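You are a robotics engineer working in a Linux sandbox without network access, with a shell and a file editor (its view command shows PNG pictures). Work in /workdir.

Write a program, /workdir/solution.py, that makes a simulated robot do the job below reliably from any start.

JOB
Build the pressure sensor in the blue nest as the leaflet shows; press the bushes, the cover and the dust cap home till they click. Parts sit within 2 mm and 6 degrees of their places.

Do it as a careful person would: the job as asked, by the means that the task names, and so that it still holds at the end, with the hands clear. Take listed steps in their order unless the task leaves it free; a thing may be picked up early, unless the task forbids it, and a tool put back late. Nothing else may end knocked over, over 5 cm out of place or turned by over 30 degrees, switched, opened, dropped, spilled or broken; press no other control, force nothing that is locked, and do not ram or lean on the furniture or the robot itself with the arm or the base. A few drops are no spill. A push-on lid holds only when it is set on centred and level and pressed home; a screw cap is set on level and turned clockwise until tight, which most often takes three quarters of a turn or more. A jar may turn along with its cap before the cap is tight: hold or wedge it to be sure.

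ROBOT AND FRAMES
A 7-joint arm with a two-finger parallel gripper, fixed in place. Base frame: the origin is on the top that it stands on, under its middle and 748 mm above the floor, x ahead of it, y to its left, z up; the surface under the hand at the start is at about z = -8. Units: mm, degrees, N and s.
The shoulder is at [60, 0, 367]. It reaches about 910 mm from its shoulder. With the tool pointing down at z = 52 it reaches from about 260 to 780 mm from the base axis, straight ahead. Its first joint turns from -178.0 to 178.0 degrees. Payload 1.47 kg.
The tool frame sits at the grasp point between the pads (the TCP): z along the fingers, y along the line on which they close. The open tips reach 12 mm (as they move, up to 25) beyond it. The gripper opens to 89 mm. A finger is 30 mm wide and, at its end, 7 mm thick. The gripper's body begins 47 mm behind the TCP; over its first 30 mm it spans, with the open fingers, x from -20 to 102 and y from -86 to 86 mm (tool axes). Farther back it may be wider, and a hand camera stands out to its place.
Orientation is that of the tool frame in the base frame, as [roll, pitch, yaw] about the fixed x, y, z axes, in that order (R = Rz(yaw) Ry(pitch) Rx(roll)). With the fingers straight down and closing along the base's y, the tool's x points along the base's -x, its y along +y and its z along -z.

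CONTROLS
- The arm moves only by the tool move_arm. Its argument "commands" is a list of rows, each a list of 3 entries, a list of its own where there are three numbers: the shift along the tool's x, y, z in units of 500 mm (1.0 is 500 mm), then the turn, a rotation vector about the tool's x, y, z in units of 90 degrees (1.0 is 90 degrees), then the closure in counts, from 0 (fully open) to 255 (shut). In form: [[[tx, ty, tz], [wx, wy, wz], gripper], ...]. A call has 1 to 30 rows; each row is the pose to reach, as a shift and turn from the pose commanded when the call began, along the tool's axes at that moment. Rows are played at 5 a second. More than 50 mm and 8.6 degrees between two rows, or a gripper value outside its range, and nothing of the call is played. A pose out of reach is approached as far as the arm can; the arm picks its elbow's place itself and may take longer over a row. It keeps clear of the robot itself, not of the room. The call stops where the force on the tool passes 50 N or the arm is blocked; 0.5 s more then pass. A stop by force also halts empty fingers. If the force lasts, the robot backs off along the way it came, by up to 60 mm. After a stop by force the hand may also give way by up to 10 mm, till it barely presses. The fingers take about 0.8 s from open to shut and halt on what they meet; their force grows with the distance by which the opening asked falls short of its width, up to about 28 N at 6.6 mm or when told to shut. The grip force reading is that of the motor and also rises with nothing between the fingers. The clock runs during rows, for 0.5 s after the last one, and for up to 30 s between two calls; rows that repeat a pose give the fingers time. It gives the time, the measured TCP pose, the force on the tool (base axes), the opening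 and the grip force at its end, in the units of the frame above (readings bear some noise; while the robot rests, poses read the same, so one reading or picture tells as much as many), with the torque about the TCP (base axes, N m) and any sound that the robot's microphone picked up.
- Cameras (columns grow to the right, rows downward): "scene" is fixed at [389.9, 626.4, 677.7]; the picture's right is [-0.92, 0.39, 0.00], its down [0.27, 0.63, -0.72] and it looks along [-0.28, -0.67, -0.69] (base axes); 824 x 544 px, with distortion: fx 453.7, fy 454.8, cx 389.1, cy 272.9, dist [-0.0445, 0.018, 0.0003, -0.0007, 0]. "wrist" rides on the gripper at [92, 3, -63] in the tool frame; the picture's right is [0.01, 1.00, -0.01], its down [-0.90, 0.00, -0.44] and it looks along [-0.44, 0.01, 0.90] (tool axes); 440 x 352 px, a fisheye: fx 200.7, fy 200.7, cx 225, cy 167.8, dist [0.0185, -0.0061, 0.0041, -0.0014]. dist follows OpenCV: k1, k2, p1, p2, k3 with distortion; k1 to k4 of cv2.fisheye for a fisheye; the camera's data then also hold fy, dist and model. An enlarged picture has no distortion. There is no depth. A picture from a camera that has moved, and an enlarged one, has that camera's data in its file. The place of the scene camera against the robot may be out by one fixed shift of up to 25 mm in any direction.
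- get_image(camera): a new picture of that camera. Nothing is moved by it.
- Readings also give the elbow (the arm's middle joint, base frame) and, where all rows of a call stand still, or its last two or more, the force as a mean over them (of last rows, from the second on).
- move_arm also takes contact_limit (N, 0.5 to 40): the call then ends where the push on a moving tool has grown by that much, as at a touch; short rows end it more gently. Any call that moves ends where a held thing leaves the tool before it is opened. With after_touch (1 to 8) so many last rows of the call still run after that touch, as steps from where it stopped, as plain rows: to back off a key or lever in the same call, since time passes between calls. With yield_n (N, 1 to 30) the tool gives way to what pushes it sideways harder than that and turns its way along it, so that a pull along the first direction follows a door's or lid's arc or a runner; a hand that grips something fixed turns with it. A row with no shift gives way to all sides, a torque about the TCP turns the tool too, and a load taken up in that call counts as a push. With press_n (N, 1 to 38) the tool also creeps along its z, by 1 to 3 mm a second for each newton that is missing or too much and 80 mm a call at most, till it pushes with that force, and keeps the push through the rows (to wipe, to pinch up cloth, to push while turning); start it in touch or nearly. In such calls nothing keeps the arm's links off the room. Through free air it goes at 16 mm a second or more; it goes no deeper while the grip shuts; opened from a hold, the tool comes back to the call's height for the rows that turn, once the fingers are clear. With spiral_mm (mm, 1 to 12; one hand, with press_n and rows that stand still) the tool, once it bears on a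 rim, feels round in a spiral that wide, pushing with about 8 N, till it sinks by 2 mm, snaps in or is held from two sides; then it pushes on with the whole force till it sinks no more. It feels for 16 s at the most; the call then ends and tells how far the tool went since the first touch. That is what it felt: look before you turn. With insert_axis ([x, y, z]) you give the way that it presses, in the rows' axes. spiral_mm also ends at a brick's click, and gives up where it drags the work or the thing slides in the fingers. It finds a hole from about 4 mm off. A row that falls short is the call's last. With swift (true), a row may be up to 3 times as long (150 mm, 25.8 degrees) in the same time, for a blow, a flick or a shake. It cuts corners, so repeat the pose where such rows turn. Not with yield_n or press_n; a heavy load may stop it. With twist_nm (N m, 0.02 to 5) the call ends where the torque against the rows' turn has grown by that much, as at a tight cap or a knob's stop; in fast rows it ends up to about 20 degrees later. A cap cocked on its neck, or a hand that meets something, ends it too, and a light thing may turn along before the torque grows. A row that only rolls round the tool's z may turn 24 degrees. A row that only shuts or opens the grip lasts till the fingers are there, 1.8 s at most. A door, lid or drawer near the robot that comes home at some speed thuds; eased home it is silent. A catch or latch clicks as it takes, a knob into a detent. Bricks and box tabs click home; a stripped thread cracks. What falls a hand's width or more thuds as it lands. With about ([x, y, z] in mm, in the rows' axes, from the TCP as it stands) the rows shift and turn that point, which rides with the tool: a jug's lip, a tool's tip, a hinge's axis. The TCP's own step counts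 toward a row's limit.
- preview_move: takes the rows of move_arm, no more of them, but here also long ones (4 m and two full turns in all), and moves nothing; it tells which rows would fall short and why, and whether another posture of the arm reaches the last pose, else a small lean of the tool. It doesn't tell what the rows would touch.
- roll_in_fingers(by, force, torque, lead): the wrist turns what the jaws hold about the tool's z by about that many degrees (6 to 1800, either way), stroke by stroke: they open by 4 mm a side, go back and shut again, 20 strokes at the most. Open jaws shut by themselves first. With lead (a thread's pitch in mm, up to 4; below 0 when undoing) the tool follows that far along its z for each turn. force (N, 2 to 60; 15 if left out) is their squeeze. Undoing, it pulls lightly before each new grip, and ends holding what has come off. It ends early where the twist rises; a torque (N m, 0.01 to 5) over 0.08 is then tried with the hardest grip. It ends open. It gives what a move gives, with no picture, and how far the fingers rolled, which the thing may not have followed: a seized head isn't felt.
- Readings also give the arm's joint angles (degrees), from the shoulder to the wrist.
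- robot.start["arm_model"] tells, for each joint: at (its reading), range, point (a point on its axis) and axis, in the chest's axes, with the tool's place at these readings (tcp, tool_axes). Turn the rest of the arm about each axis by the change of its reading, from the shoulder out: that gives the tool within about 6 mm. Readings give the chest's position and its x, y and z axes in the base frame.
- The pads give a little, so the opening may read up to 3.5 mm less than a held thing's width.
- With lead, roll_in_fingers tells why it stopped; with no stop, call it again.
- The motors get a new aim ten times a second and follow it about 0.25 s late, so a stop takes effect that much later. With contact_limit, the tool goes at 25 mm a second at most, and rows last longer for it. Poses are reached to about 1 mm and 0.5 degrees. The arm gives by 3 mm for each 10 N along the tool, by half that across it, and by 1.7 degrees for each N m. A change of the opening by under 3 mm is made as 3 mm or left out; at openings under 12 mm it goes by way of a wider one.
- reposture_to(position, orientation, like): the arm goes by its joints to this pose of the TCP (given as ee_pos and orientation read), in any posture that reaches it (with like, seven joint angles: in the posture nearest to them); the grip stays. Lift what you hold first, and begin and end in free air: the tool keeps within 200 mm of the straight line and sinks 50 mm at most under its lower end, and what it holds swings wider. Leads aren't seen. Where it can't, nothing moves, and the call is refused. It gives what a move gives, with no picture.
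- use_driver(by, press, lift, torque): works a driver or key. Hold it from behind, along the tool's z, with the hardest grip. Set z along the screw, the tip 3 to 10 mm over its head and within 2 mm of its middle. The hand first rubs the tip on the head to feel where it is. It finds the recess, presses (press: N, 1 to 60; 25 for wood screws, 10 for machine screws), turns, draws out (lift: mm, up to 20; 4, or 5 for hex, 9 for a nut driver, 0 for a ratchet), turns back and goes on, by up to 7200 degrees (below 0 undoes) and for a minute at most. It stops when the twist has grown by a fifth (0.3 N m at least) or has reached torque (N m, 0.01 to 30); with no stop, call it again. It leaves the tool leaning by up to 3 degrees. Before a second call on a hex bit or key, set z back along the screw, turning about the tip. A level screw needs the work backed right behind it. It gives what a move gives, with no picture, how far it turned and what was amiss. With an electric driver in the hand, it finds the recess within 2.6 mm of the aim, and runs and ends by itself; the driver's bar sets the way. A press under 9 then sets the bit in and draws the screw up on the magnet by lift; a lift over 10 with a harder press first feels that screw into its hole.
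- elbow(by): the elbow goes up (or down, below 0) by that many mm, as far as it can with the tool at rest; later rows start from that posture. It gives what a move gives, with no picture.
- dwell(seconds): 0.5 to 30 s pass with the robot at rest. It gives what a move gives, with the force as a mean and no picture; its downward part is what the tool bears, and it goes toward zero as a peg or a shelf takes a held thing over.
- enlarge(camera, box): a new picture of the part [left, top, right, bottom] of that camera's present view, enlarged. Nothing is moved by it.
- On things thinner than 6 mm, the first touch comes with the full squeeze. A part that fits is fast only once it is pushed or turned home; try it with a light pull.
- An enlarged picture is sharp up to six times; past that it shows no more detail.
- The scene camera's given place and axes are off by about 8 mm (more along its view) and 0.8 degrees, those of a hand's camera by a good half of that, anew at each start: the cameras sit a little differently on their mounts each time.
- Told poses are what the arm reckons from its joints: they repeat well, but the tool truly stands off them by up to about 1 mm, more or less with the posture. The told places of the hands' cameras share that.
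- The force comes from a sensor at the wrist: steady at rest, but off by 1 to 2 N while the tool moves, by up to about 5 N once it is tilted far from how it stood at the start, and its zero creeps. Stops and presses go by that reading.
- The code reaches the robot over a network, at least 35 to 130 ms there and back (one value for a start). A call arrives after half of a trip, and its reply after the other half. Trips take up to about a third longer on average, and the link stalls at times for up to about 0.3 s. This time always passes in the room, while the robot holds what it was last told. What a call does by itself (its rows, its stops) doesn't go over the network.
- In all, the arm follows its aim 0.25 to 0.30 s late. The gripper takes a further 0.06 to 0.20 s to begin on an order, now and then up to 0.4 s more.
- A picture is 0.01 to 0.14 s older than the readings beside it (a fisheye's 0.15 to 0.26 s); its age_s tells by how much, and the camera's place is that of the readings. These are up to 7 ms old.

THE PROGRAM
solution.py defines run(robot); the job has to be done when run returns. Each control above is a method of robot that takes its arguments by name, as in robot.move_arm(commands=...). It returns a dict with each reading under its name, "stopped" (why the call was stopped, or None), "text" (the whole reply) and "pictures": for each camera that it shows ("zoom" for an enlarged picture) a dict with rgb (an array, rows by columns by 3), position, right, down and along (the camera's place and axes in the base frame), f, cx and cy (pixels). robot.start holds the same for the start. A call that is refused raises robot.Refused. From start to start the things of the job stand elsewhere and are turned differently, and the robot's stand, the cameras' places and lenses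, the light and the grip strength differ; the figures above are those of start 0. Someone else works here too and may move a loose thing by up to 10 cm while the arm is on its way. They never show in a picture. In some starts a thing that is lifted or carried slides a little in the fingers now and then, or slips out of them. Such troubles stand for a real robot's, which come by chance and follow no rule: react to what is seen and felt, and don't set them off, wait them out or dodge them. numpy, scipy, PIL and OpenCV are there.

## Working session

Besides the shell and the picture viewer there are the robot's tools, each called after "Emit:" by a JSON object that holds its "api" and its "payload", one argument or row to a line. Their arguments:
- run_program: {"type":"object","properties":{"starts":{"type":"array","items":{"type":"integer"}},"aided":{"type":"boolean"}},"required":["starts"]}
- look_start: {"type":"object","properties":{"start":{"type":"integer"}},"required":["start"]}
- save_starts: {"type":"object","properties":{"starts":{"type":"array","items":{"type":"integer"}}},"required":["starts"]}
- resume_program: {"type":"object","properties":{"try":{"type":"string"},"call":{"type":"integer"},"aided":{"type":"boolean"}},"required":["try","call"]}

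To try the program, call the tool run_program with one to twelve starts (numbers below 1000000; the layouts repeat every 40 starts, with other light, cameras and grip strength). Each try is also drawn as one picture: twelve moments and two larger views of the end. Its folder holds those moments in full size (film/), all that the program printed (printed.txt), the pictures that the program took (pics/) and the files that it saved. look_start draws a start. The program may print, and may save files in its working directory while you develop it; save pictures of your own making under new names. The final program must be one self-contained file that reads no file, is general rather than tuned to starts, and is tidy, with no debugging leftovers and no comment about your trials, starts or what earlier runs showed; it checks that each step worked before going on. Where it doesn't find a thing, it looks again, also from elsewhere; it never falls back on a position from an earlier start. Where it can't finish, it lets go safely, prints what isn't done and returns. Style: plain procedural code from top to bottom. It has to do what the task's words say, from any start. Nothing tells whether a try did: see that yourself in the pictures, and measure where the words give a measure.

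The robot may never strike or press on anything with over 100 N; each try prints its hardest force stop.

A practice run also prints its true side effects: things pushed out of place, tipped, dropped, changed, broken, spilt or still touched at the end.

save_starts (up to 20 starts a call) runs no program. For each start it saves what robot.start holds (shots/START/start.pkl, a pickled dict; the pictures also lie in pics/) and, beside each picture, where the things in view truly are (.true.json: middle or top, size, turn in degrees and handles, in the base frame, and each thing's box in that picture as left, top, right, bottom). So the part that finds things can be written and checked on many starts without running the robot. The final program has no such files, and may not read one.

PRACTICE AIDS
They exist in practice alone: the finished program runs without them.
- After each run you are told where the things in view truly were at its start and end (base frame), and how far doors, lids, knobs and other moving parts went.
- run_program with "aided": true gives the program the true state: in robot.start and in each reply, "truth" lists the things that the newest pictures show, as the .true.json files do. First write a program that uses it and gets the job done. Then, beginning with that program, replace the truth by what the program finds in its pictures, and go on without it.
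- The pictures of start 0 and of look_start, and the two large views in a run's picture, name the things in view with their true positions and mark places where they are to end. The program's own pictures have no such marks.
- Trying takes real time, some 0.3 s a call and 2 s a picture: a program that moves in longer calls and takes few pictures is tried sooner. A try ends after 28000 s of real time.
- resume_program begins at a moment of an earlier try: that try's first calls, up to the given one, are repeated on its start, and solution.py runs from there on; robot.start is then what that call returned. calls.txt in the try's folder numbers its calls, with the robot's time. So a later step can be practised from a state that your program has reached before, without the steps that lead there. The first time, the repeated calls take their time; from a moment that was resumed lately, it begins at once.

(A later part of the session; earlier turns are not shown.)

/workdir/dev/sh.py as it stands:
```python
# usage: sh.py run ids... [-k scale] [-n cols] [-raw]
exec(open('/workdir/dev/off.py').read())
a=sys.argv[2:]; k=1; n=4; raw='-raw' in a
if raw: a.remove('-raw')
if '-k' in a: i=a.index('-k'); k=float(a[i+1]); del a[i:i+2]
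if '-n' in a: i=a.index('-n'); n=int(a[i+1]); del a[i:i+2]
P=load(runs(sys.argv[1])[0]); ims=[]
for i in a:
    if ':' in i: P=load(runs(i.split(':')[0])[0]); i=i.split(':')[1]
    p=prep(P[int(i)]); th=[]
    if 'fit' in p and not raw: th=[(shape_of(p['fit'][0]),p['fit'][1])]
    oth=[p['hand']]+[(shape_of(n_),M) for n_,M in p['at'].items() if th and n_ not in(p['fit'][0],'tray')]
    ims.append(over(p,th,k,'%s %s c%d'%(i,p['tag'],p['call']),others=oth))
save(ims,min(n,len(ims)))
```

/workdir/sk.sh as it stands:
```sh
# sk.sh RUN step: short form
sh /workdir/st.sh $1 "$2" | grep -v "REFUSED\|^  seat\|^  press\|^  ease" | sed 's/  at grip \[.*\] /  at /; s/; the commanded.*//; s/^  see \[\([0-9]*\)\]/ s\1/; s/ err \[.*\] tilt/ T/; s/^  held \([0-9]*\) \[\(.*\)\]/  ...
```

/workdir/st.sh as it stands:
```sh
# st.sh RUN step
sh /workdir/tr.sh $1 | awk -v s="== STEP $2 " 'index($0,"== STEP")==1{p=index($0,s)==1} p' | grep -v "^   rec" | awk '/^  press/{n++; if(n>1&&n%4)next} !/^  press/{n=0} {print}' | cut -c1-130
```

```bash
cd /workdir && sed -n 285,320p runs/067_start367/trace.txt | cut -c1-230; echo; sed -n 312,345p runs/067_start391/trace.txt | cut -c1-200;echo; sed -n 468,485p runs/067_start391/trace.txt | cut -c1-230; sed -n 504,511p runs/067_start391/trace.txt | cut -c1-230
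```

```text
####    rec 55 ring [(0, 0.23, -53), (93, 0.67, 136), (13, 0.19, -66), (34, 0.27, -25), (66, 0.5, 39)]
####   see [55] 0.8 lean 85.2 err [ 0.3 -0.9 -4.5] tilt 81
219 402.9 rep [396.6, 275.5, 125.2] [-179.9, 15.1, 70.3] F[0.6, -1.6, 0.1] w60.5 g0.1 j[43, 22, -1, 123, -9, 49, -22]   
220 403.7 mov [396.6, 275.6, 125.2] [-180.0, 15.0, 70.3] F[0.8, -1.6, -0.2] w60.5 g0.0 j[43, 22, -1, 123, -9, 48, -21]   
####    rec 56 bush [(0, 0.23, -67), (83, 0.85, 315), (178, 0.17, -72)]
####   see [56] 0.87 lean 82.4 err [-0.3 -0.7 -0.9] tilt 81
#### bush 2 misfit [107.3   4.   82.4] t 403.7
222 411.5 mov [396.6, 275.7, 125.3] [-180.0, 15.0, 70.3] F[0.7, -1.3, -0.3] w27.2 g0.0 j[43, 22, -1, 123, -9, 48, -21]   
223 413.4 rep [396.6, 275.6, 379.6] [179.9, 15.1, 70.3] F[0.9, -1.2, -0.1] w27.2 g0.0 j[42, 3, 1, 103, -7, 87, -26]   
224 415.4 rep [367.5, 274.6, 379.7] [177.5, -42.6, 32.9] F[0.3, 2.5, 0.9] w27.2 g0.0 j[42, -38, 1, 159, -27, 19, 33]   
225 417.8 rep [368.4, 274.3, 83.4] [177.5, -42.4, 32.8] F[0.2, 2.4, 1.0] w27.2 g0.1 j[82, 43, -30, 160, 4, -55, 30]   
226 418.5 mov [368.1, 274.8, 83.3] [177.5, -42.3, 32.8] F[0.2, 2.3, 1.1] w27.2 g0.1 j[82, 43, -30, 160, 5, -54, 30]   
####    rec 57 bush [(0, 0.15, -105), (82, 0.73, 229), (178, 0.26, -31), (16, 0.21, -79), (33, 0.28, -31), (61, 0.29, -33)]
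####   see [57] 0.74 lean 81.5 err [-0.7 -0.3  1.9] tilt 81
228 424.3 mov [368.2, 276.0, 84.7] [177.3, -41.4, 32.6] F[0.0, 2.3, 0.5] w27.2 g0.2 j[83, 41, -31, 160, 5, -52, 30]   
229 427.4 mov [395.6, 290.7, 49.4] [177.3, -41.4, 32.6] F[0.0, 2.3, 1.0] w27.2 g0.2 j[78, 50, -28, 151, 3, -52, 31] {'contact_limit': 4}  
230 429.2 mov [398.8, 291.9, 46.4] [177.3, -41.4, 32.6] F[0.0, 2.3, 0.7] w27.2 g0.1 j[77, 51, -28, 150, 3, -52, 31] {'contact_limit': 3}  
####   at grip [0.0, 2.3, 0.7] 0.27 slant 42
####   overlap 1.18
231 430.6 mov [398.8, 291.8, 46.4] [177.3, -41.4, 32.6] F[0.3, 2.3, 1.0] w14.8 g28.4 j[77, 51, -28, 150, 3, -52, 31]   
232 431.3 mov [398.8, 291.9, 46.4] [177.3, -41.4, 32.6] F[0.0, 2.1, 0.9] w14.8 g27.6 j[77, 51, -28, 150, 3, -52, 31]   
####   grip 16.2 14.8 [ 0.2  0.5 -0.2]
233 432.7 mov [398.6, 292.4, 56.8] [177.3, -41.4, 32.6] F[0.4, 2.3, 0.4] w14.8 g28.6 j[78, 48, -28, 151, 2, -51, 31]   
234 434.2 mov [374.2, 278.7, 87.5] [177.3, -41.4, 32.6] F[0.2, 2.4, 0.8] w14.8 g28.4 j[83, 41, -32, 159, 4, -51, 30]   
####    REFUSED reposture_to it found no way there; nothing moved [375. 279. 380.] [ 43. -35.  -1. 157. -29.  20.  35.]
####    REFUSED reposture_to it found no way there; nothing moved [375. 279. 380.] [ 43. -35.  -1. 157. -29.  20.  35.]
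####    REFUSED reposture_to it found no way there; nothing moved [375. 279. 380.] [ 43. -35.  -1. 157. -29.  20.  35.]
####    REFUSED reposture_to it found no way there; nothing moved [375. 279. 380.] [ 43. -35.  -1. 157. -29.  20.  35.]
#### Not done STEP bush 2 call 234
235 437.6 mov [374.8, 279.8, 71.0] [177.3, -41.4, 32.6] F[-0.3, 2.6, 1.6] w14.8 g28.6 j[81, 45, -30, 157, 4, -53, 31] {'contact_limit': 4} stopped in row 6: the force on the tool changed by as much as was asked; the commanded pose
236 438.7 mov [374.8, 279.7, 70.9] [177.3, -41.4, 32.6] F[0.2, 2.4, 0.9] w23.1 g0.1 j[81, 45, -30, 157, 4, -53, 31]   
237 440.1 mov [374.7, 279.3, 81.3] [177.3, -41.4, 32.6] F[0.5, 2.4, 0.7] w23.1 g0.0 j[82, 42, -30, 158, 4, -52, 30]   
238 441.4 mov [374.5, 279.5, 123.0] [177.3, -41.4, 32.6] F[0.4, 2.4, 0.5] w23.1 g0.0 j[86, 30, -35, 162, 5, -45, 24]   
239 444.3 rep [375.3, 278.9, 260.2] [177.3, -41.3, 32.3] F[0.3, 2.6, 0.9] w23.1 g0.1 j[32, -15, 1, 154, -97, 3, 98]   
240 446.0 mov [374.9, 279.4, 259.9] [177.3, -41.3, 32.3] F[0.1, 2.4, 0.5] w88.8 g0.1 j[32, -15, 1, 154, -97, 3, 98]   
#### Not done: the bush 2 could not be fitted. Still to be fitted: bush 2, block, board, ring, gasket, cover, seal, cap.

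234 450.5 mov [346.2, 251.3, 94.6] [179.6, -20.5, -29.8] F[-0.4, -1.1, 0.1] w22.8 g0.1 j[49, 14, -4, 146, -54, 24, 126]   
235 453.7 mov [360.0, 243.0, 50.3] [179.6, -20.5, -29.8] F[-0.7, -0.7, 0.1] w22.8 g0.0 j[50, 24, -8, 142, -64, 18, 135] {'contact_limit': 4}  
236 455.3 mov [361.1, 242.9, 47.4] [179.6, -20.5, -29.8] F[-0.8, -1.1, 0.4] w22.8 g0.1 j[50, 25, -9, 142, -65, 18, 135] {'contact_limit': 3} stopped in row 5: the force on the tool changed by as much 
####   at grip [-0.8, -1.1, 0.4] 1.62 slant 20
####   overlap 0.45
237 456.7 mov [361.1, 242.9, 47.4] [179.6, -20.5, -29.8] F[-0.7, -1.0, 0.0] w15.8 g27.9 j[50, 25, -9, 142, -65, 18, 135]   
238 457.5 mov [361.1, 242.9, 47.4] [179.6, -20.5, -29.8] F[-0.6, -1.1, 0.1] w15.8 g27.8 j[50, 25, -9, 142, -65, 18, 135]   
####   grip 17.2 15.8 [-0.4 -0.5 -1.9]
239 458.9 mov [361.2, 242.0, 58.5] [179.6, -20.5, -29.8] F[-0.7, -1.0, -0.2] w15.8 g27.9 j[49, 22, -8, 143, -63, 19, 133]   
240 460.5 mov [349.1, 249.0, 95.1] [179.6, -20.5, -29.8] F[-0.7, -1.0, -0.1] w15.8 g28.1 j[49, 14, -4, 146, -54, 24, 125]   
241 463.0 rep [274.6, 262.2, 100.0] [-179.7, -19.8, 35.7] F[-0.2, -0.7, -0.9] w15.8 g28.4 j[50, 10, -9, 150, -126, 0, 132]   
####    REFUSED reposture_to it found no way there; nothing moved [275. 262.  90.] [ 85.  14. -28. 168.   2. -20.  21.]
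242 465.2 rep [274.9, 262.6, 150.0] [-179.9, -20.1, 35.8] F[-0.2, -0.6, -1.1] w15.8 g27.5 j[38, -6, 2, 165, -61, 1, 66]   
243 466.0 rep [274.9, 262.6, 150.0] [-179.9, -20.1, 35.8] F[0.1, -0.7, -0.8] w15.8 g27.5 j[38, -6, 2, 165, -61, 2, 66]   
####    REFUSED reposture_to it found no way there; nothing moved [275. 262.  90.] [ 85.  14. -28. 168.   2. -20.  21.]
244 467.8 rep [274.5, 262.3, 229.7] [179.8, -20.0, 35.8] F[0.0, -0.9, -0.7] w15.8 g27.9 j[51, -28, 1, 168, -14, 22, 28]   
245 468.6 rep [274.5, 262.2, 229.7] [179.8, -20.1, 35.8] F[0.1, -0.8, -0.7] w15.8 g27.4 j[51, -28, 1, 168, -14, 22, 28]   
####    REFUSED reposture_to it found no way there; nothing moved [275. 262.  90.] [ 85.  14. -28. 168.   2. -20.  21.]
246 470.1 rep [274.3, 262.8, 380.3] [-179.8, -19.9, 35.7] F[0.1, -0.9, -0.8] w15.8 g27.9 j[54, -43, 0, 151, -8, 54, 22]   
247 470.9 rep [274.5, 262.8, 380.1] [-179.9, -20.0, 35.7] F[0.1, -0.8, -1.0] w15.8 g28.1 j[54, -43, 0, 151, -8, 54, 22]   
####    REFUSED reposture_to it found no way there; nothing moved [275. 262.  90.] [ 85.  14. -28. 168.   2. -20.  21.]
248 473.8 rep [307.1, 372.4, 85.8] [-180.0, -19.9, -11.9] F[-0.6, -1.2, -0.5] w15.8 g27.7 j[63, 23, -3, 134, -49, 24, 117]   
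####   held 59 [-0.22  0.7   0.07  0.41  0.11  0.42] 0.76
250 476.7 mov [307.1, 372.6, 64.2] [179.3, -20.0, -11.6] F[-0.4, -0.8, -0.5] w15.8 g28.4 j[64, 27, -4, 133, -51, 22, 120] {'contact_limit': 4}  
251 478.6 mov [307.8, 373.6, 39.6] [179.3, -20.0, -11.6] F[-0.3, -1.0, -0.3] w15.8 g27.8 j[65, 32, -6, 131, -54, 20, 124] {'contact_limit': 4}  
252 480.7 mov [307.6, 373.3, 34.6] [179.3, -20.0, -11.7] F[-1.1, -1.0, -0.5] w15.8 g27.3 j[66, 33, -7, 130, -55, 19, 124] {'contact_limit': 3} stopped in row 7: the force on the tool changed by as muc
253 481.9 mov [307.6, 373.3, 34.6] [179.3, -20.0, -11.7] F[-0.7, -1.1, -0.7] w23.8 g0.1 j[66, 33, -7, 130, -55, 19, 124]   
254 483.3 mov [307.8, 373.5, 44.9] [179.3, -20.0, -11.7] F[-0.7, -0.9, -0.5] w23.8 g0.0 j[65, 31, -6, 131, -54, 20, 123]   
255 484.6 mov [307.2, 373.2, 86.1] [179.3, -20.0, -11.6] F[-0.6, -1.0, -0.5] w23.8 g0.0 j[63, 23, -3, 134, -48, 25, 116]   
256 487.8 rep [315.2, 386.0, 315.8] [180.0, -0.2, 56.3] F[-0.1, -0.5, 0.0] w23.8 g0.0 j[54, -1, 2, 120, 0, 61, 0]   
257 488.6 mov [315.3, 386.0, 315.5] [180.0, -0.2, 56.2] F[-0.2, -0.4, 0.0] w23.8 g0.0 j[54, -1, 2, 120, 0, 61, 0]   
####    rec 61 board [(0, 0.89, 414), (131, 0.82, 156), (179, 0.99, 209)]
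####    rec 61 seal [(0, 0.22, -13), (16, 0.32, -5), (34, 0.36, 2), (65, 0.49, 21)]
####   see [61] 0.89 lean 0.1 err [-0.6 -0.7 -0.3] tilt 0

346 692.7 mov [374.1, 281.8, 122.0] [-179.9, 15.1, 72.9] F[-0.9, 0.2, -0.1] w21.4 g0.0 j[46, 21, -1, 126, -9, 47, -21]   
347 695.2 rep [374.1, 278.4, 91.5] [-180.0, -20.3, 74.2] F[0.0, 0.0, -0.9] w21.4 g0.1 j[36, 19, 10, 143, 79, 7, -107]   
348 696.0 mov [374.0, 278.6, 91.3] [-179.9, -20.3, 74.2] F[-0.3, -0.1, -0.9] w21.4 g0.0 j[36, 19, 10, 143, 79, 7, -107]   
####   see [79] 0.97 lean 0.0 err [ 0.  -0.7 -0. ] tilt 0
350 699.9 mov [374.0, 278.6, 91.3] [-179.9, -20.3, 74.1] F[-0.4, 0.0, -0.9] w21.4 g0.1 j[36, 19, 10, 143, 79, 7, -107]   
351 703.1 mov [378.0, 294.5, 46.9] [-179.9, -20.3, 74.1] F[0.1, -0.3, -0.9] w21.4 g0.0 j[36, 30, 12, 133, 97, 4, -126] {'contact_limit': 4}  
352 704.9 mov [378.9, 295.3, 42.9] [-179.9, -20.3, 74.1] F[0.2, -0.3, -1.1] w21.4 g0.0 j[36, 31, 12, 133, 99, 4, -127] {'contact_limit': 3}  
####   at grip [0.2, -0.3, -1.1] 0.43 slant 20
####   overlap 1.02
353 706.3 mov [378.9, 295.3, 42.9] [-179.9, -20.3, 74.2] F[0.2, -0.2, -0.8] w10.9 g28.0 j[36, 31, 12, 133, 99, 4, -127]   
354 707.1 mov [378.9, 295.3, 42.9] [-179.9, -20.3, 74.2] F[0.1, -0.2, -0.9] w10.9 g28.4 j[36, 31, 12, 133, 99, 4, -127]   
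####   grip 10.7 10.9 [-0.1  0.3 -0.5]
355 708.5 mov [378.7, 296.2, 53.5] [-180.0, -20.3, 74.2] F[0.3, -0.1, -1.3] w10.9 g27.9 j[36, 28, 12, 134, 94, 4, -122]   
356 710.0 mov [374.9, 281.5, 91.9] [-179.9, -20.3, 74.1] F[0.4, 0.0, -1.1] w10.9 g27.6 j[36, 19, 10, 142, 78, 6, -106]   
####    REFUSED reposture_to it found no way there; nothing moved [321. 246.  92.] [ 44.  12.  -5. 151. -92.  10. 124.]
357 711.1 rep [374.8, 281.6, 99.7] [-179.9, -20.3, 74.1] F[-0.2, -0.1, -1.1] w10.9 g27.5 j[37, 17, 9, 143, 74, 7, -102]   
358 717.0 rep [321.9, 242.9, 103.1] [-177.9, -20.2, 6.0] F[0.2, -6.6, 0.5] w10.9 g27.6 j[39, 19, 27, 151, 87, -24, -32]   
####    REFUSED reposture_to it found no way there; nothing moved [321. 246.  92.] [ 44.  12.  -5. 151. -92.  10. 124.]
#### Not done STEP block call 358
359 722.8 mov [320.6, 246.4, 59.1] [-180.0, -20.3, 5.7] F[-1.0, -1.0, 0.4] w10.9 g27.5 j[41, 30, 25, 150, 72, -30, -17] {'contact_limit': 4} stopped in row 13: the force on the tool changed by as much as was asked; the commanded p
360 724.0 mov [320.7, 246.3, 59.1] [179.9, -20.3, 5.7] F[-0.7, -1.0, -0.7] w17.5 g0.1 j[41, 30, 25, 150, 72, -30, -17]   
361 725.4 mov [321.0, 245.9, 68.8] [-180.0, -20.3, 5.7] F[-0.4, -1.1, -0.8] w17.5 g0.1 j[42, 28, 24, 150, 77, -29, -21]   
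362 726.8 mov [320.8, 246.6, 110.9] [-180.0, -20.3, 5.7] F[-0.5, -1.0, -0.6] w17.5 g0.1 j[41, 20, 26, 146, 101, -27, -45]   
363 730.0 rep [320.9, 245.9, 260.4] [-180.0, -20.3, 5.6] F[-0.8, -1.0, -0.5] w17.5 g0.0 j[47, -26, 1, 158, -24, 35, 61]   
364 731.6 mov [320.9, 246.1, 260.3] [179.9, -20.3, 5.6] F[-0.7, -1.0, -0.4] w88.8 g0.0 j[47, -26, 1, 158, -24, 35, 61]   
#### Not done: the block could not be fitted. Still to be fitted: block, board, ring, gasket, cover, seal, cap.
```

```bash
cd /workdir && cat runs/0[4-6]*/trace.txt | grep '^####    !' | sed 's/^####    ! [0-9]* \[[^]]*\] //' | sed 's/[0-9.]\+/N/g' | sort | uniq -c | sort -rn | head -30 | cut -c1-300; cat runs/0[56]*/trace.txt | grep REFUSED | sed 's/\[.*//' | sort | uniq -c
```

```text
    335 None snap
    140 stopped in row N: the held thing left the tool; the commanded pose is now the measured one None
     39 the held thing left the tool; the commanded pose is now the measured one None
     34 stopped in row N: it sank and bears again, or is held from two sides; the commanded pose is now the measured one None
      8 stopped in row N: the force on the tool passed its limit at N N (the readings are from after the stop); the commanded pose is now the measured one None
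      8 None thud
      3 the held thing left the tool; the commanded pose is now the measured one thud
      3 stopped in row N: the force on the tool passed its limit at N N (the readings are from after the stop); the commanded pose is now the measured one snap
      1 stopped in row N: it sank and bears again, or is held from two sides; the commanded pose is now the measured one snap
    300 ####    REFUSED reposture_to it found no way there; nothing moved 
```

```bash
cd /workdir && cat src/p5_find.py
```

```text
# ---------------------------------------------------------------- finding the parts

def shape_of(name):
    return S["shapes"][kind_of(name)]


def middle_of(name):
    return moved(S["at"][name], shape_of(name)["middle"])


def corners_of(name):
    return moved(S["at"][name], shape_of(name)["corners"])


def level_at(point):
    """The height of the bench, the tray or the nest under a point."""
    for name, half, top in (("tray", (125, 70), 8), ("nest", (80, 64), 0)):
        if name in S["at"] and (abs(moved(inv(S["at"][name]), point)[:2]) < np.multiply(half, S["scale"])).all():
            return S["at"][name][2, 3] + top * S["scale"]
    return S["table"]


def surface_behind(point, eye, *but):
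    """Where the line of sight through a point meets the bench or what stands on it."""
    heights = S["table"] + np.arange(90, -0.1, -0.5)
    points = eye + np.outer((heights - eye[2]) / (point[2] - eye[2]), point - eye)
    behind = hidden(points, eye, surroundings("robot", "leaflet", *but))
    return points[behind.argmax() if behind.any() else -1]


def resting(kind, attitude, point, level):
    """The pose of a part in that attitude which rests on the level with its middle over the point."""
    form, turn = S["shapes"][kind], frame(turn=turn_of(attitude))
    x, y, _ = point - moved(turn, form["middle"])
    return frame((x, y, level - moved(turn, form["corners"])[:, 2].min())) @ turn


def grown(mask, size):
    return cv2.dilate(mask.astype(np.uint8), np.ones((size, size), np.uint8)) > 0


def blots_in(picture, middle, half):
    """Coloured and dark patches that may be parts, each as a place and the kinds that it may be."""
    colours, places, inside = top_view(picture, np.r_[middle[:2], S["table"] + 12], half, 2.0)
    eye = eye_of(picture)[:3, 3]

    def behind(things):
        mask = hidden(places[::2, ::2].reshape(-1, 3), eye, things).reshape(inside[::2, ::2].shape)
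        mask = cv2.resize(mask.astype(np.uint8), inside.shape[::-1], interpolation=cv2.INTER_NEAREST)
        return grown(mask, 9)

    inside &= ~behind([picture["hand"]] + [(shape_of(name), S["at"][name]) for name in ("robot", "leaflet")])
    if inside.sum() < 500:
        return []
    nest = behind([(shape_of("nest"), raised(S["at"]["nest"], 8))])
    colours = cv2.GaussianBlur(colours / np.median(colours[inside & ~nest], 0), (0, 0), 0.7)
    hue, saturation, value = cv2.split(cv2.cvtColor(colours, cv2.COLOR_RGB2HSV))
    blots = []
    for centre, least, join in ((128, 0.25, 4), (218, 0.33, 6), (28, 0.33, 2)):
        mask = inside & (saturation > least) & (abs(wrapped(hue - centre)) < 48) & ~(nest & (centre == 218))
        count, labels = cv2.connectedComponents(grown(mask, join).astype(np.uint8))
        for blot in (mask & (labels == label) for label in range(1, count)):
            if 18 < blot.sum() < 1200:
                tint = centre + np.median(wrapped(hue[blot] - centre))
                kinds = [kind for kind in HUES if abs(tint - HUES[kind]) < (20 if centre < 90 else 45)]
                points = places[blot]
                ends = np.array_split(points[points[:, points.std(0).argmax()].argsort()], 2)
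                pair = centre < 90 and np.ptp(points, axis=0).max() > 36
                blots += [(part.mean(0), kinds) for part in (ends if pair else [points])]
    plain = inside & ~nest & ~grown(saturation > 0.33, 3)
    light = np.log(np.minimum(value, 1.15) + 0.03)
    dark = cv2.morphologyEx(light * plain, cv2.MORPH_BLACKHAT, np.ones((51, 51), np.uint8))
    rough = cv2.morphologyEx(light, cv2.MORPH_GRADIENT, np.ones((3, 3), np.uint8))
    dark, rough = (cv2.GaussianBlur(np.minimum(layer, 0.5) * plain, (0, 0), 13) for layer in (dark, rough))
    peaks = (dark == cv2.dilate(dark, np.ones((25, 25), np.uint8))) & (dark > 0.14) & (rough > 0.075)
    return blots + [(place, ["housing", "cover"]) for place in places[peaks]]


def recognise(picture, kind, place, reach):
    """The likeness, or 0 if it is not there, and the pose of a part near the place: upright, tumbled or propped up."""
    form, eye = S["shapes"][kind], eye_of(picture)[:3, 3]
    others = [(shape_of(name), S["at"][name]) for name in ["nest"] + S["done"]]
    level = surface_behind(place, eye, *[name for name in STEPS if kind_of(name) == kind])[2]
    if kind in STANDS and "tray" not in S["at"]:
        level = S["table"] + STANDS[kind][2] * S["scale"]
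    point = eye + (place - eye) * np.clip((level + form["middle"][2] - eye[2]) / (place[2] - eye[2]), 0.7, 1.4)

    def fit(angle):
        period = PERIODS[kind] or 1
        sides, yaws = (range(0, period, 90), range(0, 360, 6)) if angle % 180 else ([0], range(0, period, 6))
        guesses = [resting(kind, spin(yaw) @ frame(turn=moved(spin(side), (angle, 0, 0))), point, level)
                   for side in sides for yaw in yaws]
        return match(picture, form, guesses, reach, (3, 3, 5, 4, 4, 4) if angle else (3, 3, 5, 0.3, 0.3, 4), others)[1]

    handled = S["done"] or S["tried"]
    fits = [fit(angle) for angle in (0,) + (LEANS[kind] if handled or kind in HUES else ())]
    if handled and max(likeness(picture, form, pose, others) for pose in fits) < 0.75:
        fits += [fit(angle) for angle in (15, 35, 60)]
    pose = max(fits, key=lambda pose: evidence(picture, form, pose, others) * (1.15 if lean(pose) < 3 else 1))
    print("   rec", picture["id"], kind, [(round(lean(f)), round(likeness(picture, form, f), 2), round(evidence(picture, form, f))) for f in fits])  # DEV
    share = likeness(picture, form, pose, others)
    enough = 0.71 if lean(pose) > 5 else 0.6
    return share * (share > enough and in_view(picture, kind, pose, others)), pose


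def coloured(picture, kind, pixels):
    """Which of these rows of pixels have the colour of that kind of part."""
    hue, saturation, value = cv2.split(cv2.cvtColor(sampled(picture["smooth"], pixels), cv2.COLOR_RGB2HSV))
    if kind in HUES:
        return (saturation > (0.52 if HUES[kind] < 90 else 0.35)) & (abs(wrapped(hue - HUES[kind])) < 45)
    return (saturation < 0.55) & (value < (0.26 if kind == "cover" else 1)) | (value < 0.1)


def in_view(picture, kind, pose, others):
    """Whether a part at this pose is on top of the bench, shows enough, and has its colour in the picture."""
    form, hiding = S["shapes"][kind], [picture["hand"]] + others
    if moved(pose, form["corners"])[:, 2].min() < S["table"] - 8:
        return False
    _, pixels, normals = outline(picture, form, pose, hiding)
    if len(pixels) <= 0.3 * len(outline(picture, form, pose, hiding[:1])[1]):
        return False
    if kind == "gasket":
        # The housing has its outline and the nest its colour, so the colour has to show all along its own top.
        loop = moved(pose, np.mean(form["creases"], 0))
        points = np.vstack(np.linspace(loop, np.roll(loop, 1, 0), 15))
        shown = ~hidden(points - 2 * UP, eye_of(picture)[:3, 3], hiding)
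        return (shown & coloured(picture, kind, pixels_of(picture, points)[None])).sum() > 0.6 * max(shown.sum(), 25)
    if kind in HUES:
        return coloured(picture, kind, pixels + np.multiply.outer((-3, 3), normals)).any(0).mean() > 0.3
    inward = pixels_of(picture, moved(pose, form["middle"])) - pixels
    return coloured(picture, kind, pixels + np.multiply.outer((0.15, 0.4, 0.65), inward)).mean() > 0.85


def examine(place, kinds, reach):
    """Whether a close picture of a place shows a part of one of these kinds; it is noted if it was missing."""
    picture = snap(place, reach + 0.5 * max(shape_of(kind)["size"] for kind in kinds))
    fits = [recognise(picture, kind, place, reach) + (kind,) for kind in kinds]
    share, pose, kind = max(fits, key=lambda fit: fit[0])
    names = [name for name in STEPS if kind_of(name) == kind]
    missing = [name for name in names if name not in S["at"]]
    if missing and share and all(norm((S["at"][name] - pose)[:2, 3]) > 12 for name in names if name in S["at"]):
        S["at"][missing[0]] = pose
        report(missing[0], [picture], share)  # DEV
    return share > 0


def search(point, turned=0):
    """Looks over the bench round a point and notes the parts that were not known there."""
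    point = polar(np.clip(radius_of(point), 260, 720), np.clip(bearing(point - SHOULDER), -100, 105), S["table"])
    if not stand_over(point, 400, turned):
        return
    picture = snap(point, 230)
    eye = eye_of(picture)[:3, 3]
    for place, kinds in blots_in(picture, point, 320):
        names = [name for name in STEPS if kind_of(name) in kinds]
        known = [name for name in names if name in S["at"]]
        gaps = [norm(np.cross(middle_of(name) - eye, place - eye)) / norm(place - eye) - 0.5 * shape_of(name)["size"]
                for name in known]
        if known != names and min(gaps, default=99) > 3:
            # Shadows can draw a dark patch well off its part.
            for reach in (35, 70) if "housing" in kinds else (20,):
                if examine(place, kinds, reach):
                    break


def search_anew(point):
    """Forgets the parts on the bench round a point, since they may have been moved, and looks for them again."""
    for name in STEPS:
        if name in S["at"] and norm(middle_of(name) - point) < 120 < norm(middle_of(name) - middle_of("nest")):
            del S["at"][name]
    search(point)


def find_tray():
    """Finds the kitting tray from the soft parts that it holds."""
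    guesses = []
    for a, b in itertools.combinations([name for name in STANDS if name in S["at"]], 2):
        turn = spin(bearing(middle_of(b) - middle_of(a)) - bearing(np.subtract(STANDS[b], STANDS[a])))
        x, y, _ = middle_of(a) - moved(turn, STANDS[a]) * S["scale"]
        guesses.append(frame((x, y, S["table"])) @ turn)
    for tilt in (0, 25):
        if guesses and "tray" not in S["at"] and stand_over(guesses[0][:3, 3], 280, 0, tilt):
            share, pose = match(snap(guesses[0][:3, 3], 150), shape_of("tray"), guesses, 5, (3, 3, 0.2, 0.1, 0.1, 3))
            print("TRAY", round(share, 2))  # DEV
            if share > 0.4:
                S["at"]["tray"] = pose


def search_bench(names, turned=0):
    """Goes over the bench, patch by patch, till these parts are found."""
    patches = ((300, -110), (300, 110), (0, 110), (0, -110), (-280, 40), (-280, -150), (460, 0), (150, 0), (-150, 0),
               (-430, 100), (150, -240), (150, 220), (-150, 220), (460, 220), (460, -220))
    for x, y in patches:
        if any(name not in S["at"] for name in names):
            search(moved(S["at"]["nest"], (x, y, 0)), turned)
    return all(name in S["at"] for name in names)


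def neighbours(*names):
    """What may hide some of these parts."""
    return surroundings(*names, "robot", "leaflet", "tray")


def close_up(name, margin=4):
    return snap(middle_of(name), 0.6 * shape_of(name)["size"] + margin)


def levelled(pose):
    return frame(pose[:3, 3], (0, 0, bearing(pose[:3, 0])))


def slid_to(picture, pose, height):
    """A pose moved along the line of sight to that height."""
    ray = pose[:3, 3] - eye_of(picture)[:3, 3]
    return frame(ray * (height - pose[2, 3]) / ray[2]) @ pose


def fit_upright(picture, form, pose, level, others):
    """Fits an upright part that rests on a known level; its size in the picture has a say in its height."""
    pose = best_fit(picture, form, slid_to(picture, levelled(pose), level), (1, 1, 1, 0.01, 0.01, 1), others)
    pose = slid_to(picture, pose, level + np.clip((pose[2, 3] - level) / 2, -0.35, 0.35))
    return refine(picture, form, pose, (1, 1, 0.001, 0.01, 0.01, 1), others, (4, 3, 2))


def in_nest(pose):
    return bool(norm((pose[:3, 3] - middle_of("nest"))[:2]) < 60)


def second_thoughts(picture, kind, pose, others):
    """A pose that fits clearly better than this poor fit, if there is one: nearer, farther, or in another attitude."""
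    form = S["shapes"][kind]
    fits = []
    for tilt in [(0, 0, 0)] + [*circle(0, 0, 11, 0)[::8], *circle(0, 0, 23, 0)[::4]] * in_nest(pose):
        depths = [slid_to(picture, pose @ frame(turn=tilt), pose[2, 3] + rise) for rise in range(-15, 16, 3)]
        fits.append(best_fit(picture, form, match(picture, form, depths, 4, FREE, others)[1], FREE, others))
    found, tumbled = recognise(picture, kind, moved(pose, form["middle"]), 14)
    best = max(fits + [tumbled] * bool(found), key=lambda fit: evidence(picture, form, fit, others))
    return best if evidence(picture, form, best, others) > 1.15 * evidence(picture, form, pose, others) else pose


def sight(name):
    """Fits a part's pose to a close picture of it.  True if it is there."""
    kind, form, others = kind_of(name), shape_of(name), neighbours(name)
    entry = STEPS[name][2] * in_nest(S["at"][name])
    picture = close_up(name, 6 + 0.3 * entry)
    guesses = [raised(S["at"][name], height) for height in np.arange(0, entry + 2, 3)]
    pose = best_fit(picture, form, match(picture, form, guesses, 8, FREE, others)[1], FREE, others)
    if likeness(picture, form, pose, others) < (0.8 if kind in HUES else 0.6) or lean(pose) > 25:
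        pose = second_thoughts(picture, kind, pose, others)
    turns = [UP * angle for angle in range(90, PERIODS[kind], 90)]
    turns += [(180, 0, 0)] * (lean(pose) > 25 and kind not in STANDS)
    turned = [best_fit(picture, form, pose @ frame(form["middle"], turn) @ frame(-form["middle"]), FREE, others)
              for turn in turns]
    pose = max([pose] + turned, key=lambda fit: evidence(picture, form, fit, others))
    share = likeness(picture, form, pose, others)
    level = min(level_at(pose[:3, 3]), S["table"] + 15 * S["scale"], key=lambda z: abs(z - pose[2, 3]))
    if S["seated"] and in_nest(pose):
        # Fewer of its edges show once it is home, so that pose needs less evidence.
        seat = nearest_seat(name, pose)
        home = fit_upright(picture, form, seat, seat[2, 3], others)
        if evidence(picture, form, home, others) > 0.75 * evidence(picture, form, pose, others):
            pose = home
    elif lean(pose) < 7 and abs(pose[2, 3] - level) < 5 and not in_nest(pose):
        upright = fit_upright(picture, form, pose, level, others)
        if likeness(picture, form, upright, others) > share - 0.12:
            pose = upright
    if not PERIODS[kind]:
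        pose = pose @ spin(-turn_of(inv(S["at"][name]) @ pose)[2])
    there = share > 0.5 and in_view(picture, kind, pose, others)
    if there:
        S["at"][name] = pose
    report(name, [picture], share)  # DEV
    return there


def locate(name):
    """Finds a part: where it was last seen, else round that spot, else on the nest or anywhere on the bench."""
    for turned in (0, 30, -60, 90, 0):
        places = [seats_of(name)[0][:3, 3]] + list(moved(S["at"]["nest"], rectangle(-50, 50, -40, 40, 5)))
        if name in S["at"]:
            places.insert(0, middle_of(name))
            if any(stand_over(places[0], 170, *view) and sight(name) for view in ((turned, -15), (turned + 50, 5))):
                return True
            del S["at"][name]
            search_anew(places[0])
        for place in places:
            if name not in S["at"] and stand_over(place, 300, turned):
                examine(place, [kind_of(name)], 48)
        search_bench([name], turned)
    return False
```

```bash
cd /workdir && for d in runs/059* runs/062*; do grep -B1 -A1 -n REFUSED $d/trace.txt | cut -c1-170 | head -8; done | head -70
```

```text
5-8 10.3 mov [286.5, 233.9, 302.7] [-179.8, -59.9, 88.2] F[0.1, 0.3, 0.4] w88.7 g0.2 j[14, -40, 1, 171, 76, 60, -122]   
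6:####    REFUSED reposture_to it found no way there; nothing moved [259. 123. 117.] [  16.  -14.    2.  178.   96.   30. -151.]
7:####    REFUSED reposture_to it found no way there; nothing moved [259. 123. 117.] [  16.  -14.    2.  178.   96.   30. -151.]
8-10 12.4 rep [289.2, 141.5, 149.6] [179.9, -35.2, 77.2] F[0.2, 0.2, 0.4] w88.7 g0.0 j[18, -20, 2, 175, 84, 30, -134]   
9:####    REFUSED reposture_to it found no way there; nothing moved [259. 123. 117.] [  16.  -14.    2.  178.   96.   30. -151.]
10:####    REFUSED reposture_to it found no way there; nothing moved [290. 142. 230.] [  12.  -47.    2.  178.   50.   44. -100.]
11-11 14.4 rep [289.7, 141.9, 380.0] [179.8, -35.1, 77.1] F[0.1, 0.3, 0.0] w88.7 g0.1 j[3, -60, 2, 160, 37, 72, -82]   
12-12 15.4 rep [259.3, 122.9, 380.1] [179.9, -35.2, 77.2] F[0.3, 0.3, 0.4] w88.7 g0.0 j[-4, -69, 1, 162, 36, 82, -85]   
6-10 14.2 rep [384.6, 117.4, 149.7] [-179.9, -44.8, 20.0] F[1.2, -2.8, 0.0] w88.7 g0.1 j[19, 22, 1, 178, 0, -64, 0]   
7:####    REFUSED reposture_to it found no way there; nothing moved [335.  99.  94.] [ 19.  53.   1. 175.  -0. -93.  -1.]
8-11 15.9 rep [431.3, 134.5, 230.3] [-179.9, -44.9, 19.9] F[0.9, -2.7, -0.2] w88.7 g0.1 j[18, -9, 1, 174, -1, -31, 1]   
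9-12 16.6 rep [431.3, 134.5, 229.9] [-179.9, -44.9, 19.9] F[1.1, -2.9, -0.3] w88.7 g0.1 j[18, -8, 1, 174, -1, -31, 1]   
10:####    REFUSED reposture_to it found no way there; nothing moved [335.  99.  94.] [ 19.  53.   1. 175.  -0. -93.  -1.]
11-13 18.4 rep [431.1, 134.2, 379.8] [-179.9, -44.9, 19.9] F[1.1, -2.6, -0.2] w88.7 g0.0 j[20, -44, 0, 166, 1, 14, -1]   
12-14 20.0 rep [334.6, 99.3, 380.1] [-179.9, -44.9, 19.9] F[0.6, -3.1, 0.2] w88.7 g0.0 j[20, -83, 0, 178, 1, 40, -1]   
13:####    REFUSED reposture_to it found no way there; nothing moved [335.  99.  94.] [ 19.  53.   1. 175.  -0. -93.  -1.]
656-482 770.5 mov [226.1, -737.8, 81.2] [-179.8, -19.8, -74.8] F[-0.3, -0.1, -0.1] w20.0 g27.5 j[-78, 65, 0, 65, 1, 31, -4]   
657:####    REFUSED reposture_to it found no way there; nothing moved [ 191. -313.  136.] [-68.  -2.  -3. 171. -12.  -8.   7.]
658-483 771.7 rep [226.2, -737.3, 99.7] [-179.8, -19.8, -74.8] F[-0.6, 0.1, 0.1] w20.0 g27.6 j[-78, 62, 0, 66, 1, 32, -4]   
659:####    REFUSED reposture_to it found no way there; nothing moved [ 191. -313.  136.] [-68.  -2.  -3. 171. -12.  -8.   7.]
660-484 773.6 rep [226.4, -737.7, 147.9] [180.0, -20.0, -74.7] F[-0.5, 0.0, 0.0] w20.0 g27.7 j[-78, 57, 0, 68, 2, 36, -4]   
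5-8 10.0 mov [297.6, 211.6, 307.9] [-179.8, -59.9, 87.6] F[-1.3, -0.7, 1.6] w88.7 g0.1 j[6, -39, 1, 169, 71, 65, -123]   
6:####    REFUSED reposture_to it found no way there; nothing moved [258.  89.  99.] [ -12.   -1.    3.  176.   93.   45. -173.]
7:####    REFUSED reposture_to it found no way there; nothing moved [258.  89.  99.] [ -12.   -1.    3.  176.   93.   45. -173.]
8:####    REFUSED reposture_to it found no way there; nothing moved [284. 100. 150.] [  -6.  -20.    2.  178.   81.   45. -149.]
9:####    REFUSED reposture_to it found no way there; nothing moved [306. 110. 230.] [  -6.  -42.    2.  177.   62.   53. -121.]
10-10 12.0 rep [297.6, 211.1, 379.8] [180.0, -60.0, 87.6] F[-1.0, -0.7, 1.6] w88.7 g0.0 j[5, -49, 0, 164, 65, 72, -109]   
11:####    REFUSED reposture_to it found no way there; nothing moved [258.  89. 380.] [ -30.  -70.    0.  165.   44.   96. -103.]
12-11 13.9 rep [324.3, 103.7, 120.6] [-179.9, -35.2, 102.5] F[-1.0, -0.2, 1.1] w88.7 g0.0 j[3, 2, 0, 159, 57, 42, -151]   
5-8 10.3 mov [242.6, 264.6, 312.0] [-180.0, -60.0, 89.8] F[0.3, -0.4, 0.2] w88.8 g0.0 j[29, -52, 2, 176, 78, 51, -112]   
6:####    REFUSED reposture_to it found no way there; nothing moved [232. 137. 103.] [   4.   -3.    3.  177.   95.   44. -171.]
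7:####    REFUSED reposture_to it found no way there; nothing moved [232. 137. 103.] [   4.   -3.    3.  177.   95.   44. -171.]
8:####    REFUSED reposture_to it found no way there; nothing moved [251. 153. 150.] [   9.  -20.    2.  179.   83.   44. -149.]
9:####    REFUSED reposture_to it found no way there; nothing moved [271. 169. 230.] [   9.  -43.    2.  178.   62.   52. -119.]
10-10 12.7 rep [242.6, 264.3, 380.5] [-179.9, -60.2, 89.9] F[0.6, -0.4, 0.2] w88.8 g0.1 j[26, -60, 1, 171, 68, 58, -97]   
11-11 14.3 rep [232.1, 137.4, 379.8] [179.7, -45.2, 85.8] F[0.1, 0.0, 0.1] w88.8 g0.0 j[-16, -71, 0, 165, 45, 95, -101]   
12:####    REFUSED reposture_to it found no way there; nothing moved [232. 137. 103.] [   4.   -3.    3.  177.   95.   44. -171.]
3-3 5.6 mov [385.0, 57.0, 339.9] [179.9, 0.0, 10.0] F[0.3, 0.1, -0.2] w88.7 g0.1 j[10, -28, 0, 141, 0, 67, 0]   
4:####    REFUSED reposture_to it found no way there; nothing moved [312. -11. 304.] [ -56.  -50.    1.  174.   59.   84. -126.]
5:####    REFUSED reposture_to it found no way there; nothing moved [312. -11. 304.] [ -56.  -50.    1.  174.   59.   84. -126.]
6:####    REFUSED reposture_to it found no way there; nothing moved [312. -11. 304.] [ -56.  -50.    1.  174.   59.   84. -126.]
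7:####    REFUSED reposture_to it found no way there; nothing moved [312. -11. 304.] [ -56.  -50.    1.  174.   59.   84. -126.]
8-7 7.4 rep [384.7, 57.0, 380.5] [179.9, -0.1, 10.0] F[0.2, 0.2, -0.3] w88.7 g0.0 j[10, -29, 0, 135, 0, 74, 0]   
9:####    REFUSED reposture_to it found no way there; nothing moved [312. -11. 380.] [ -60.  -58.    1.  166.   57.   95. -115.]
10-8 11.4 rep [294.8, -28.8, 253.5] [-180.0, -70.3, 47.6] F[0.5, 0.1, -0.4] w88.7 g0.1 j[-70, -23, 3, 173, 60, 85, -153]   
23-30 45.1 mov [381.8, -245.9, 68.7] [179.9, 0.1, -37.2] F[0.4, -0.4, 0.0] w0.0 g22.5 j[-38, 21, 0, 142, 0, 17, 0]   
24:####    REFUSED reposture_to it found no way there; nothing moved [ 131. -253.  309.] [-74. -42.   0. 155.  -0.  67.  -1.]
25-31 46.1 rep [382.2, -246.2, 99.8] [179.9, 0.1, -37.2] F[0.0, -0.3, -0.2] w0.0 g22.9 j[-38, 16, 0, 142, 0, 22, 0]   
26:####    REFUSED reposture_to it found no way there; nothing moved [ 131. -253.  309.] [-74. -42.   0. 155.  -0.  67.  -1.]
27-32 47.1 rep [381.6, -246.3, 150.1] [179.9, 0.0, -37.2] F[0.2, -0.3, -0.4] w0.0 g22.9 j[-37, 7, 0, 142, 0, 31, 0]   
28:####    REFUSED reposture_to it found no way there; nothing moved [ 131. -253.  309.] [-74. -42.   0. 155.  -0.  67.  -1.]
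29-33 48.2 rep [382.2, -246.5, 230.6] [179.9, 0.0, -37.2] F[0.5, 0.0, 0.2] w0.0 g22.8 j[-37, -4, 0, 139, 0, 45, 0]   
30:####    REFUSED reposture_to it found no way there; nothing moved [ 131. -253.  309.] [-74. -42.   0. 155.  -0.  67.  -1.]
5-8 10.3 mov [346.9, -100.7, 309.8] [179.6, -59.9, 45.5] F[-0.8, 0.2, -0.2] w88.7 g0.0 j[-58, -25, -2, 158, 58, 79, -134]   
6:####    REFUSED reposture_to it found no way there; nothing moved [ 218. -125.  100.] [ -77.   -3.    2.  178.   88.   45. -173.]
7:####    REFUSED reposture_to it found no way there; nothing moved [ 218. -125.  100.] [ -77.   -3.    2.  178.   88.   45. -173.]
8:####    REFUSED reposture_to it found no way there; nothing moved [ 252. -152.  150.] [ -69.  -19.    2.  177.   79.   46. -150.]
9:####    REFUSED reposture_to it found no way there; nothing moved [ 272. -167.  230.] [ -69.  -40.    2.  176.   61.   54. -122.]
10-10 12.5 rep [346.9, -100.5, 380.5] [179.6, -59.8, 45.5] F[-0.8, 0.4, -0.1] w88.7 g0.0 j[-59, -34, -2, 153, 56, 87, -123]   
11-11 14.7 rep [218.4, -125.0, 379.5] [179.9, -44.9, 12.2] F[-0.5, 0.7, 0.2] w88.7 g0.1 j[-93, -71, -3, 165, 41, 98, -104]   
12:####    REFUSED reposture_to it found no way there; nothing moved [ 218. -125.  100.] [ -77.   -3.    2.  178.   88.   45. -173.]
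5-8 11.0 mov [382.3, -28.6, 309.6] [-179.5, -60.1, 45.2] F[-0.4, 0.0, 0.1] w88.8 g0.1 j[-43, -33, 2, 165, 69, 69, -126]   
6:####    REFUSED reposture_to it found no way there; nothing moved [282. -74. 122.] [ -33.  -17.    2.  179.   95.   29. -147.]
7:####    REFUSED reposture_to it found no way there; nothing moved [282. -74. 122.] [ -33.  -17.    2.  179.   95.   29. -147.]
8:####    REFUSED reposture_to it found no way there; nothing moved [316. -85. 150.] [ -31.  -20.    2.  175.   86.   28. -133.]
9:####    REFUSED reposture_to it found no way there; nothing moved [316. -85. 230.] [-38. -48.   2. 179.  50.  43. -98.]
10:####    REFUSED reposture_to it found no way there; nothing moved [382. -29. 380.] [ -44.  -42.    1.  160.   64.   76. -114.]
11-10 18.8 rep [294.3, 42.5, 122.0] [-179.8, -34.9, -34.7] F[0.0, -0.2, -0.1] w88.8 g0.1 j[24, -16, 0, 178, -95, 29, 148]   
```

```bash
cd /workdir && sh sk.sh 067_start362 seal | cut -c1-200 | head -90
```

```text
== STEP seal call 760; s169 1.0 lean 0.0 T 0
M [329.6 -41. 0. ] t 1659.3; s170 1.0 lean 0.0 T 0; at -0.41 slant 0; overlap 0.46; grip 24.8 24.4; ! 776 [316.7, 270.2, 126.4] None thud;The DROP seal 70 call 777;LOST seal 0.0 [317. 270. 103.]; s171
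M [179.2 -48.4 0. ] t 1730.1; s176 1.0 lean 0.0 T 0; at 1.1 slant 0; overlap 0.71; grip 24.8 17.9; h177 [ 0.54 0.12 -0.04 0. 0.02 -0.19] 0.97; h178 [-0. -0.01 0.04 -0.03 0.11 -0.07] 0.97; down (0, 0) 
M [ 0.6 20.4 25.1] t 1772.8; s182 0.99 lean 25.1 T 25; at 0.2 slant 25; overlap 0.71; grip 24.8 23.7; h183 [-6.38 -1.19 3.09 0.3 -1.67 0.12] 0.54; h184 [-0.1 -0.01 -0.05 0.16 0.35 -0.1 ] 0.47; down (0
M [ 8.9 13.6 29.8] t 1817.9; s188 0.39 lean 29.8 T 85; s190 1.0 lean 29.9 T 85
M [ 8. 14. 29.9] t 1849.7; s191 0.49 lean 29.9 T 85; s193 1.0 lean 29.5 T 85
M [ 8.1 13.2 29.5] t 1879.0; s195 0.93 lean 34.8 T 85; s197 1.0 lean 28.2 T 85
M [ 8.1 14. 28.2] t 1907.7; s198 0.97 lean 25.0 T 85; at 0.22 slant 25; overlap 0.89; grip 24.8 18.5;LOST seal 17.6 [287. 258. 112.]; s199 0.65 lean 24.9 T 180; s200 0.6 lean 24.9 T 180; s202 0.94 lea
M [24.1 -4.6 0.1] t 1970.8; drag None; s205 1.0 lean 0.3 T 180
M [23.8 -4.6 0.3] t 1988.9; drag None; s207 1.0 lean 0.3 T 180
M [24. -4.9 0.3] t 2005.6; drag None; s209 1.0 lean 0.3 T 180
M [24. -4.8 0.3] t 2022.7; drag None;Not done STEP seal call 929;
```

```bash
cd /workdir && cat dev/ed.py && grep -n "####" runs/067_start362/trace.txt | sed -n '/STEP seal/,$p' | grep -v "rec \|press" | head -60 | cut -c1-170
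```

```text
import glob
def sub(a,b):
    fs=[f for f in sorted(glob.glob('/workdir/src/p*.py')) if a in open(f).read()]
    assert len(fs)==1,(a,fs)
    s=open(fs[0]).read(); assert s.count(a)==1,(a,s.count(a)); open(fs[0],'w').write(s.replace(a,b))
def redef(name,text):
    import re
    for f in sorted(glob.glob('/workdir/src/p*.py')):
        s=open(f).read(); m=re.search(r'^def %s\(.*?(?=\n\n\n)'%name,s,re.S|re.M)
        if m:
            t=text.strip('\n')
            open(f,'w').write(s[:m.start()]+t+s[m.end()+(0 if t else 3):]); return
    raise KeyError(name)
1036:#### == STEP seal call 760
1039:####   see [169] 1.0 lean 0.0 err [-0.2  0.4  0.5] tilt 0
1040:#### seal misfit [329.6 -41.    0. ] t 1659.3
1044:####   see [170] 1.0 lean 0.0 err [-0.5  0.8  0.4] tilt 0
1048:####   at grip [0.4, 0.7, 0.8] -0.41 slant 0
1049:####   overlap 0.46
1052:####   grip 24.8 24.4 [0.1 0.2 0.3]
1057:####    ! 776 [316.7, 270.2, 126.4] None thud
1059:#### The DROP seal 70 call 777
1061:#### LOST seal 0.0 [317. 270. 103.]
1067:####   see [171] 0.53 lean 0.1 err [-152.4   26.1   43.7] tilt 0
1071:####   see [172] 0.87 lean 0.1 err [-152.4   26.1   43.7] tilt 0
1076:####   see [174] 1.0 lean 0.0 err [ 0.2 -0.3 -1.2] tilt 0
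1079:####   see [175] 1.0 lean 0.0 err [-0.1 -0.   0.1] tilt 0
1080:#### seal misfit [179.2 -48.4   0. ] t 1730.1
1084:####   see [176] 1.0 lean 0.0 err [-0.1 -0.3 -0.1] tilt 0
1088:####   at grip [-0.1, 1.1, 3.3] 1.1 slant 0
1089:####   overlap 0.71
1092:####   grip 24.8 17.9 [ 0.8  1.2 -1.7]
1098:####   held 177 [ 0.54  0.12 -0.04  0.    0.02 -0.19] 0.97
1102:####   held 178 [-0.   -0.01  0.04 -0.03  0.11 -0.07] 0.97
1103:####   seat 179 [-1.15  0.28 -0.  ] 0.14 0.7
1106:####   down (0, 0) [ -0.11  -0.29 -25.05] [ 0.3  0.1 -0.1] [0.5, 0.9, 0.3]
1114:####   see [180] 0.99 lean 25.0 err [-0.1 -0.4 -0.2] tilt 25
1115:####   seat 181 [-1.25  0.01  0.3 ] 0.15 0.81
1116:#### seal misfit [ 0.6 20.4 25.1] t 1772.8
1121:####   see [182] 0.99 lean 25.1 err [ 0.  -0.6 -0.1] tilt 25
1125:####   at grip [0.6, 0.8, 0.7] 0.2 slant 25
1126:####   overlap 0.71
1129:####   grip 24.8 23.7 [ 0.   0.4 -0. ]
1133:####   held 183 [-6.38 -1.19  3.09  0.3  -1.67  0.12] 0.54
1136:####   held 184 [-0.1  -0.01 -0.05  0.16  0.35 -0.1 ] 0.47
1137:####   seat 185 [-1.17  0.62 -0.04] 0.03 0.7
1140:####   down (0, 0) [  0.8    0.3  -19.98] [ 0.2  0.1 -0.1] [0.6, 0.9, 0.8]
1147:####   see [186] 1.0 lean 29.8 err [-1.1 -0.9 -0.2] tilt 85
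1148:####   seat 187 [-1.06  0.45  0.34] 0.11 0.77
1149:#### seal misfit [ 8.9 13.6 29.8] t 1817.9
1154:####   see [188] 0.39 lean 29.8 err [-1.1 -0.9 -0.2] tilt 85
1160:####   see [190] 1.0 lean 29.9 err [-1.  -0.9  0.2] tilt 85
1161:#### seal misfit [ 8.  14.  29.9] t 1849.7
1165:####   see [191] 0.49 lean 29.9 err [-1.  -0.9  0.2] tilt 85
1171:####   see [193] 1.0 lean 29.5 err [-1.2 -0.9 -0.3] tilt 85
1172:####   seat 194 [-0.46  0.39 -0.24] 0.03 0.76
1173:#### seal misfit [ 8.1 13.2 29.5] t 1879.0
1177:####   see [195] 0.93 lean 34.8 err [0.8 0.6 0.2] tilt 85
1183:####   see [197] 1.0 lean 28.2 err [-0.9 -0.9  0.3] tilt 85
1184:#### seal misfit [ 8.1 14.  28.2] t 1907.7
1187:####   see [198] 0.97 lean 25.0 err [0.4 0.4 0.5] tilt 85
1191:####   at grip [0.5, 0.9, 0.3] 0.22 slant 25
1192:####   overlap 0.89
1195:####   grip 24.8 18.5 [-0.3 -0.5 -0.2]
1199:#### LOST seal 17.6 [287. 258. 112.]
1205:####   see [199] 0.65 lean 24.9 err [-23.4 -22.2   7.5] tilt 180
1209:####   see [200] 0.6 lean 24.9 err [-23.4 -22.2   7.5] tilt 180
1215:####   see [202] 0.94 lean 0.0 err [-0.4  0.8  0.1] tilt 180
1218:####   see [203] 1.0 lean 0.1 err [-0.4  0.  -1.1] tilt 180
1219:#### seal misfit [24.1 -4.6  0.1] t 1970.8
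1220:####   drag None
1226:####   see [205] 1.0 lean 0.3 err [-0.8 -0.1 -1.1] tilt 180
1227:#### seal misfit [23.8 -4.6  0.3] t 1988.9
```

```bash
cd /workdir && python3 dev/sh.py 067_start362 178 182 183 190 198 205 -n 3
```

```text
(no output)
```

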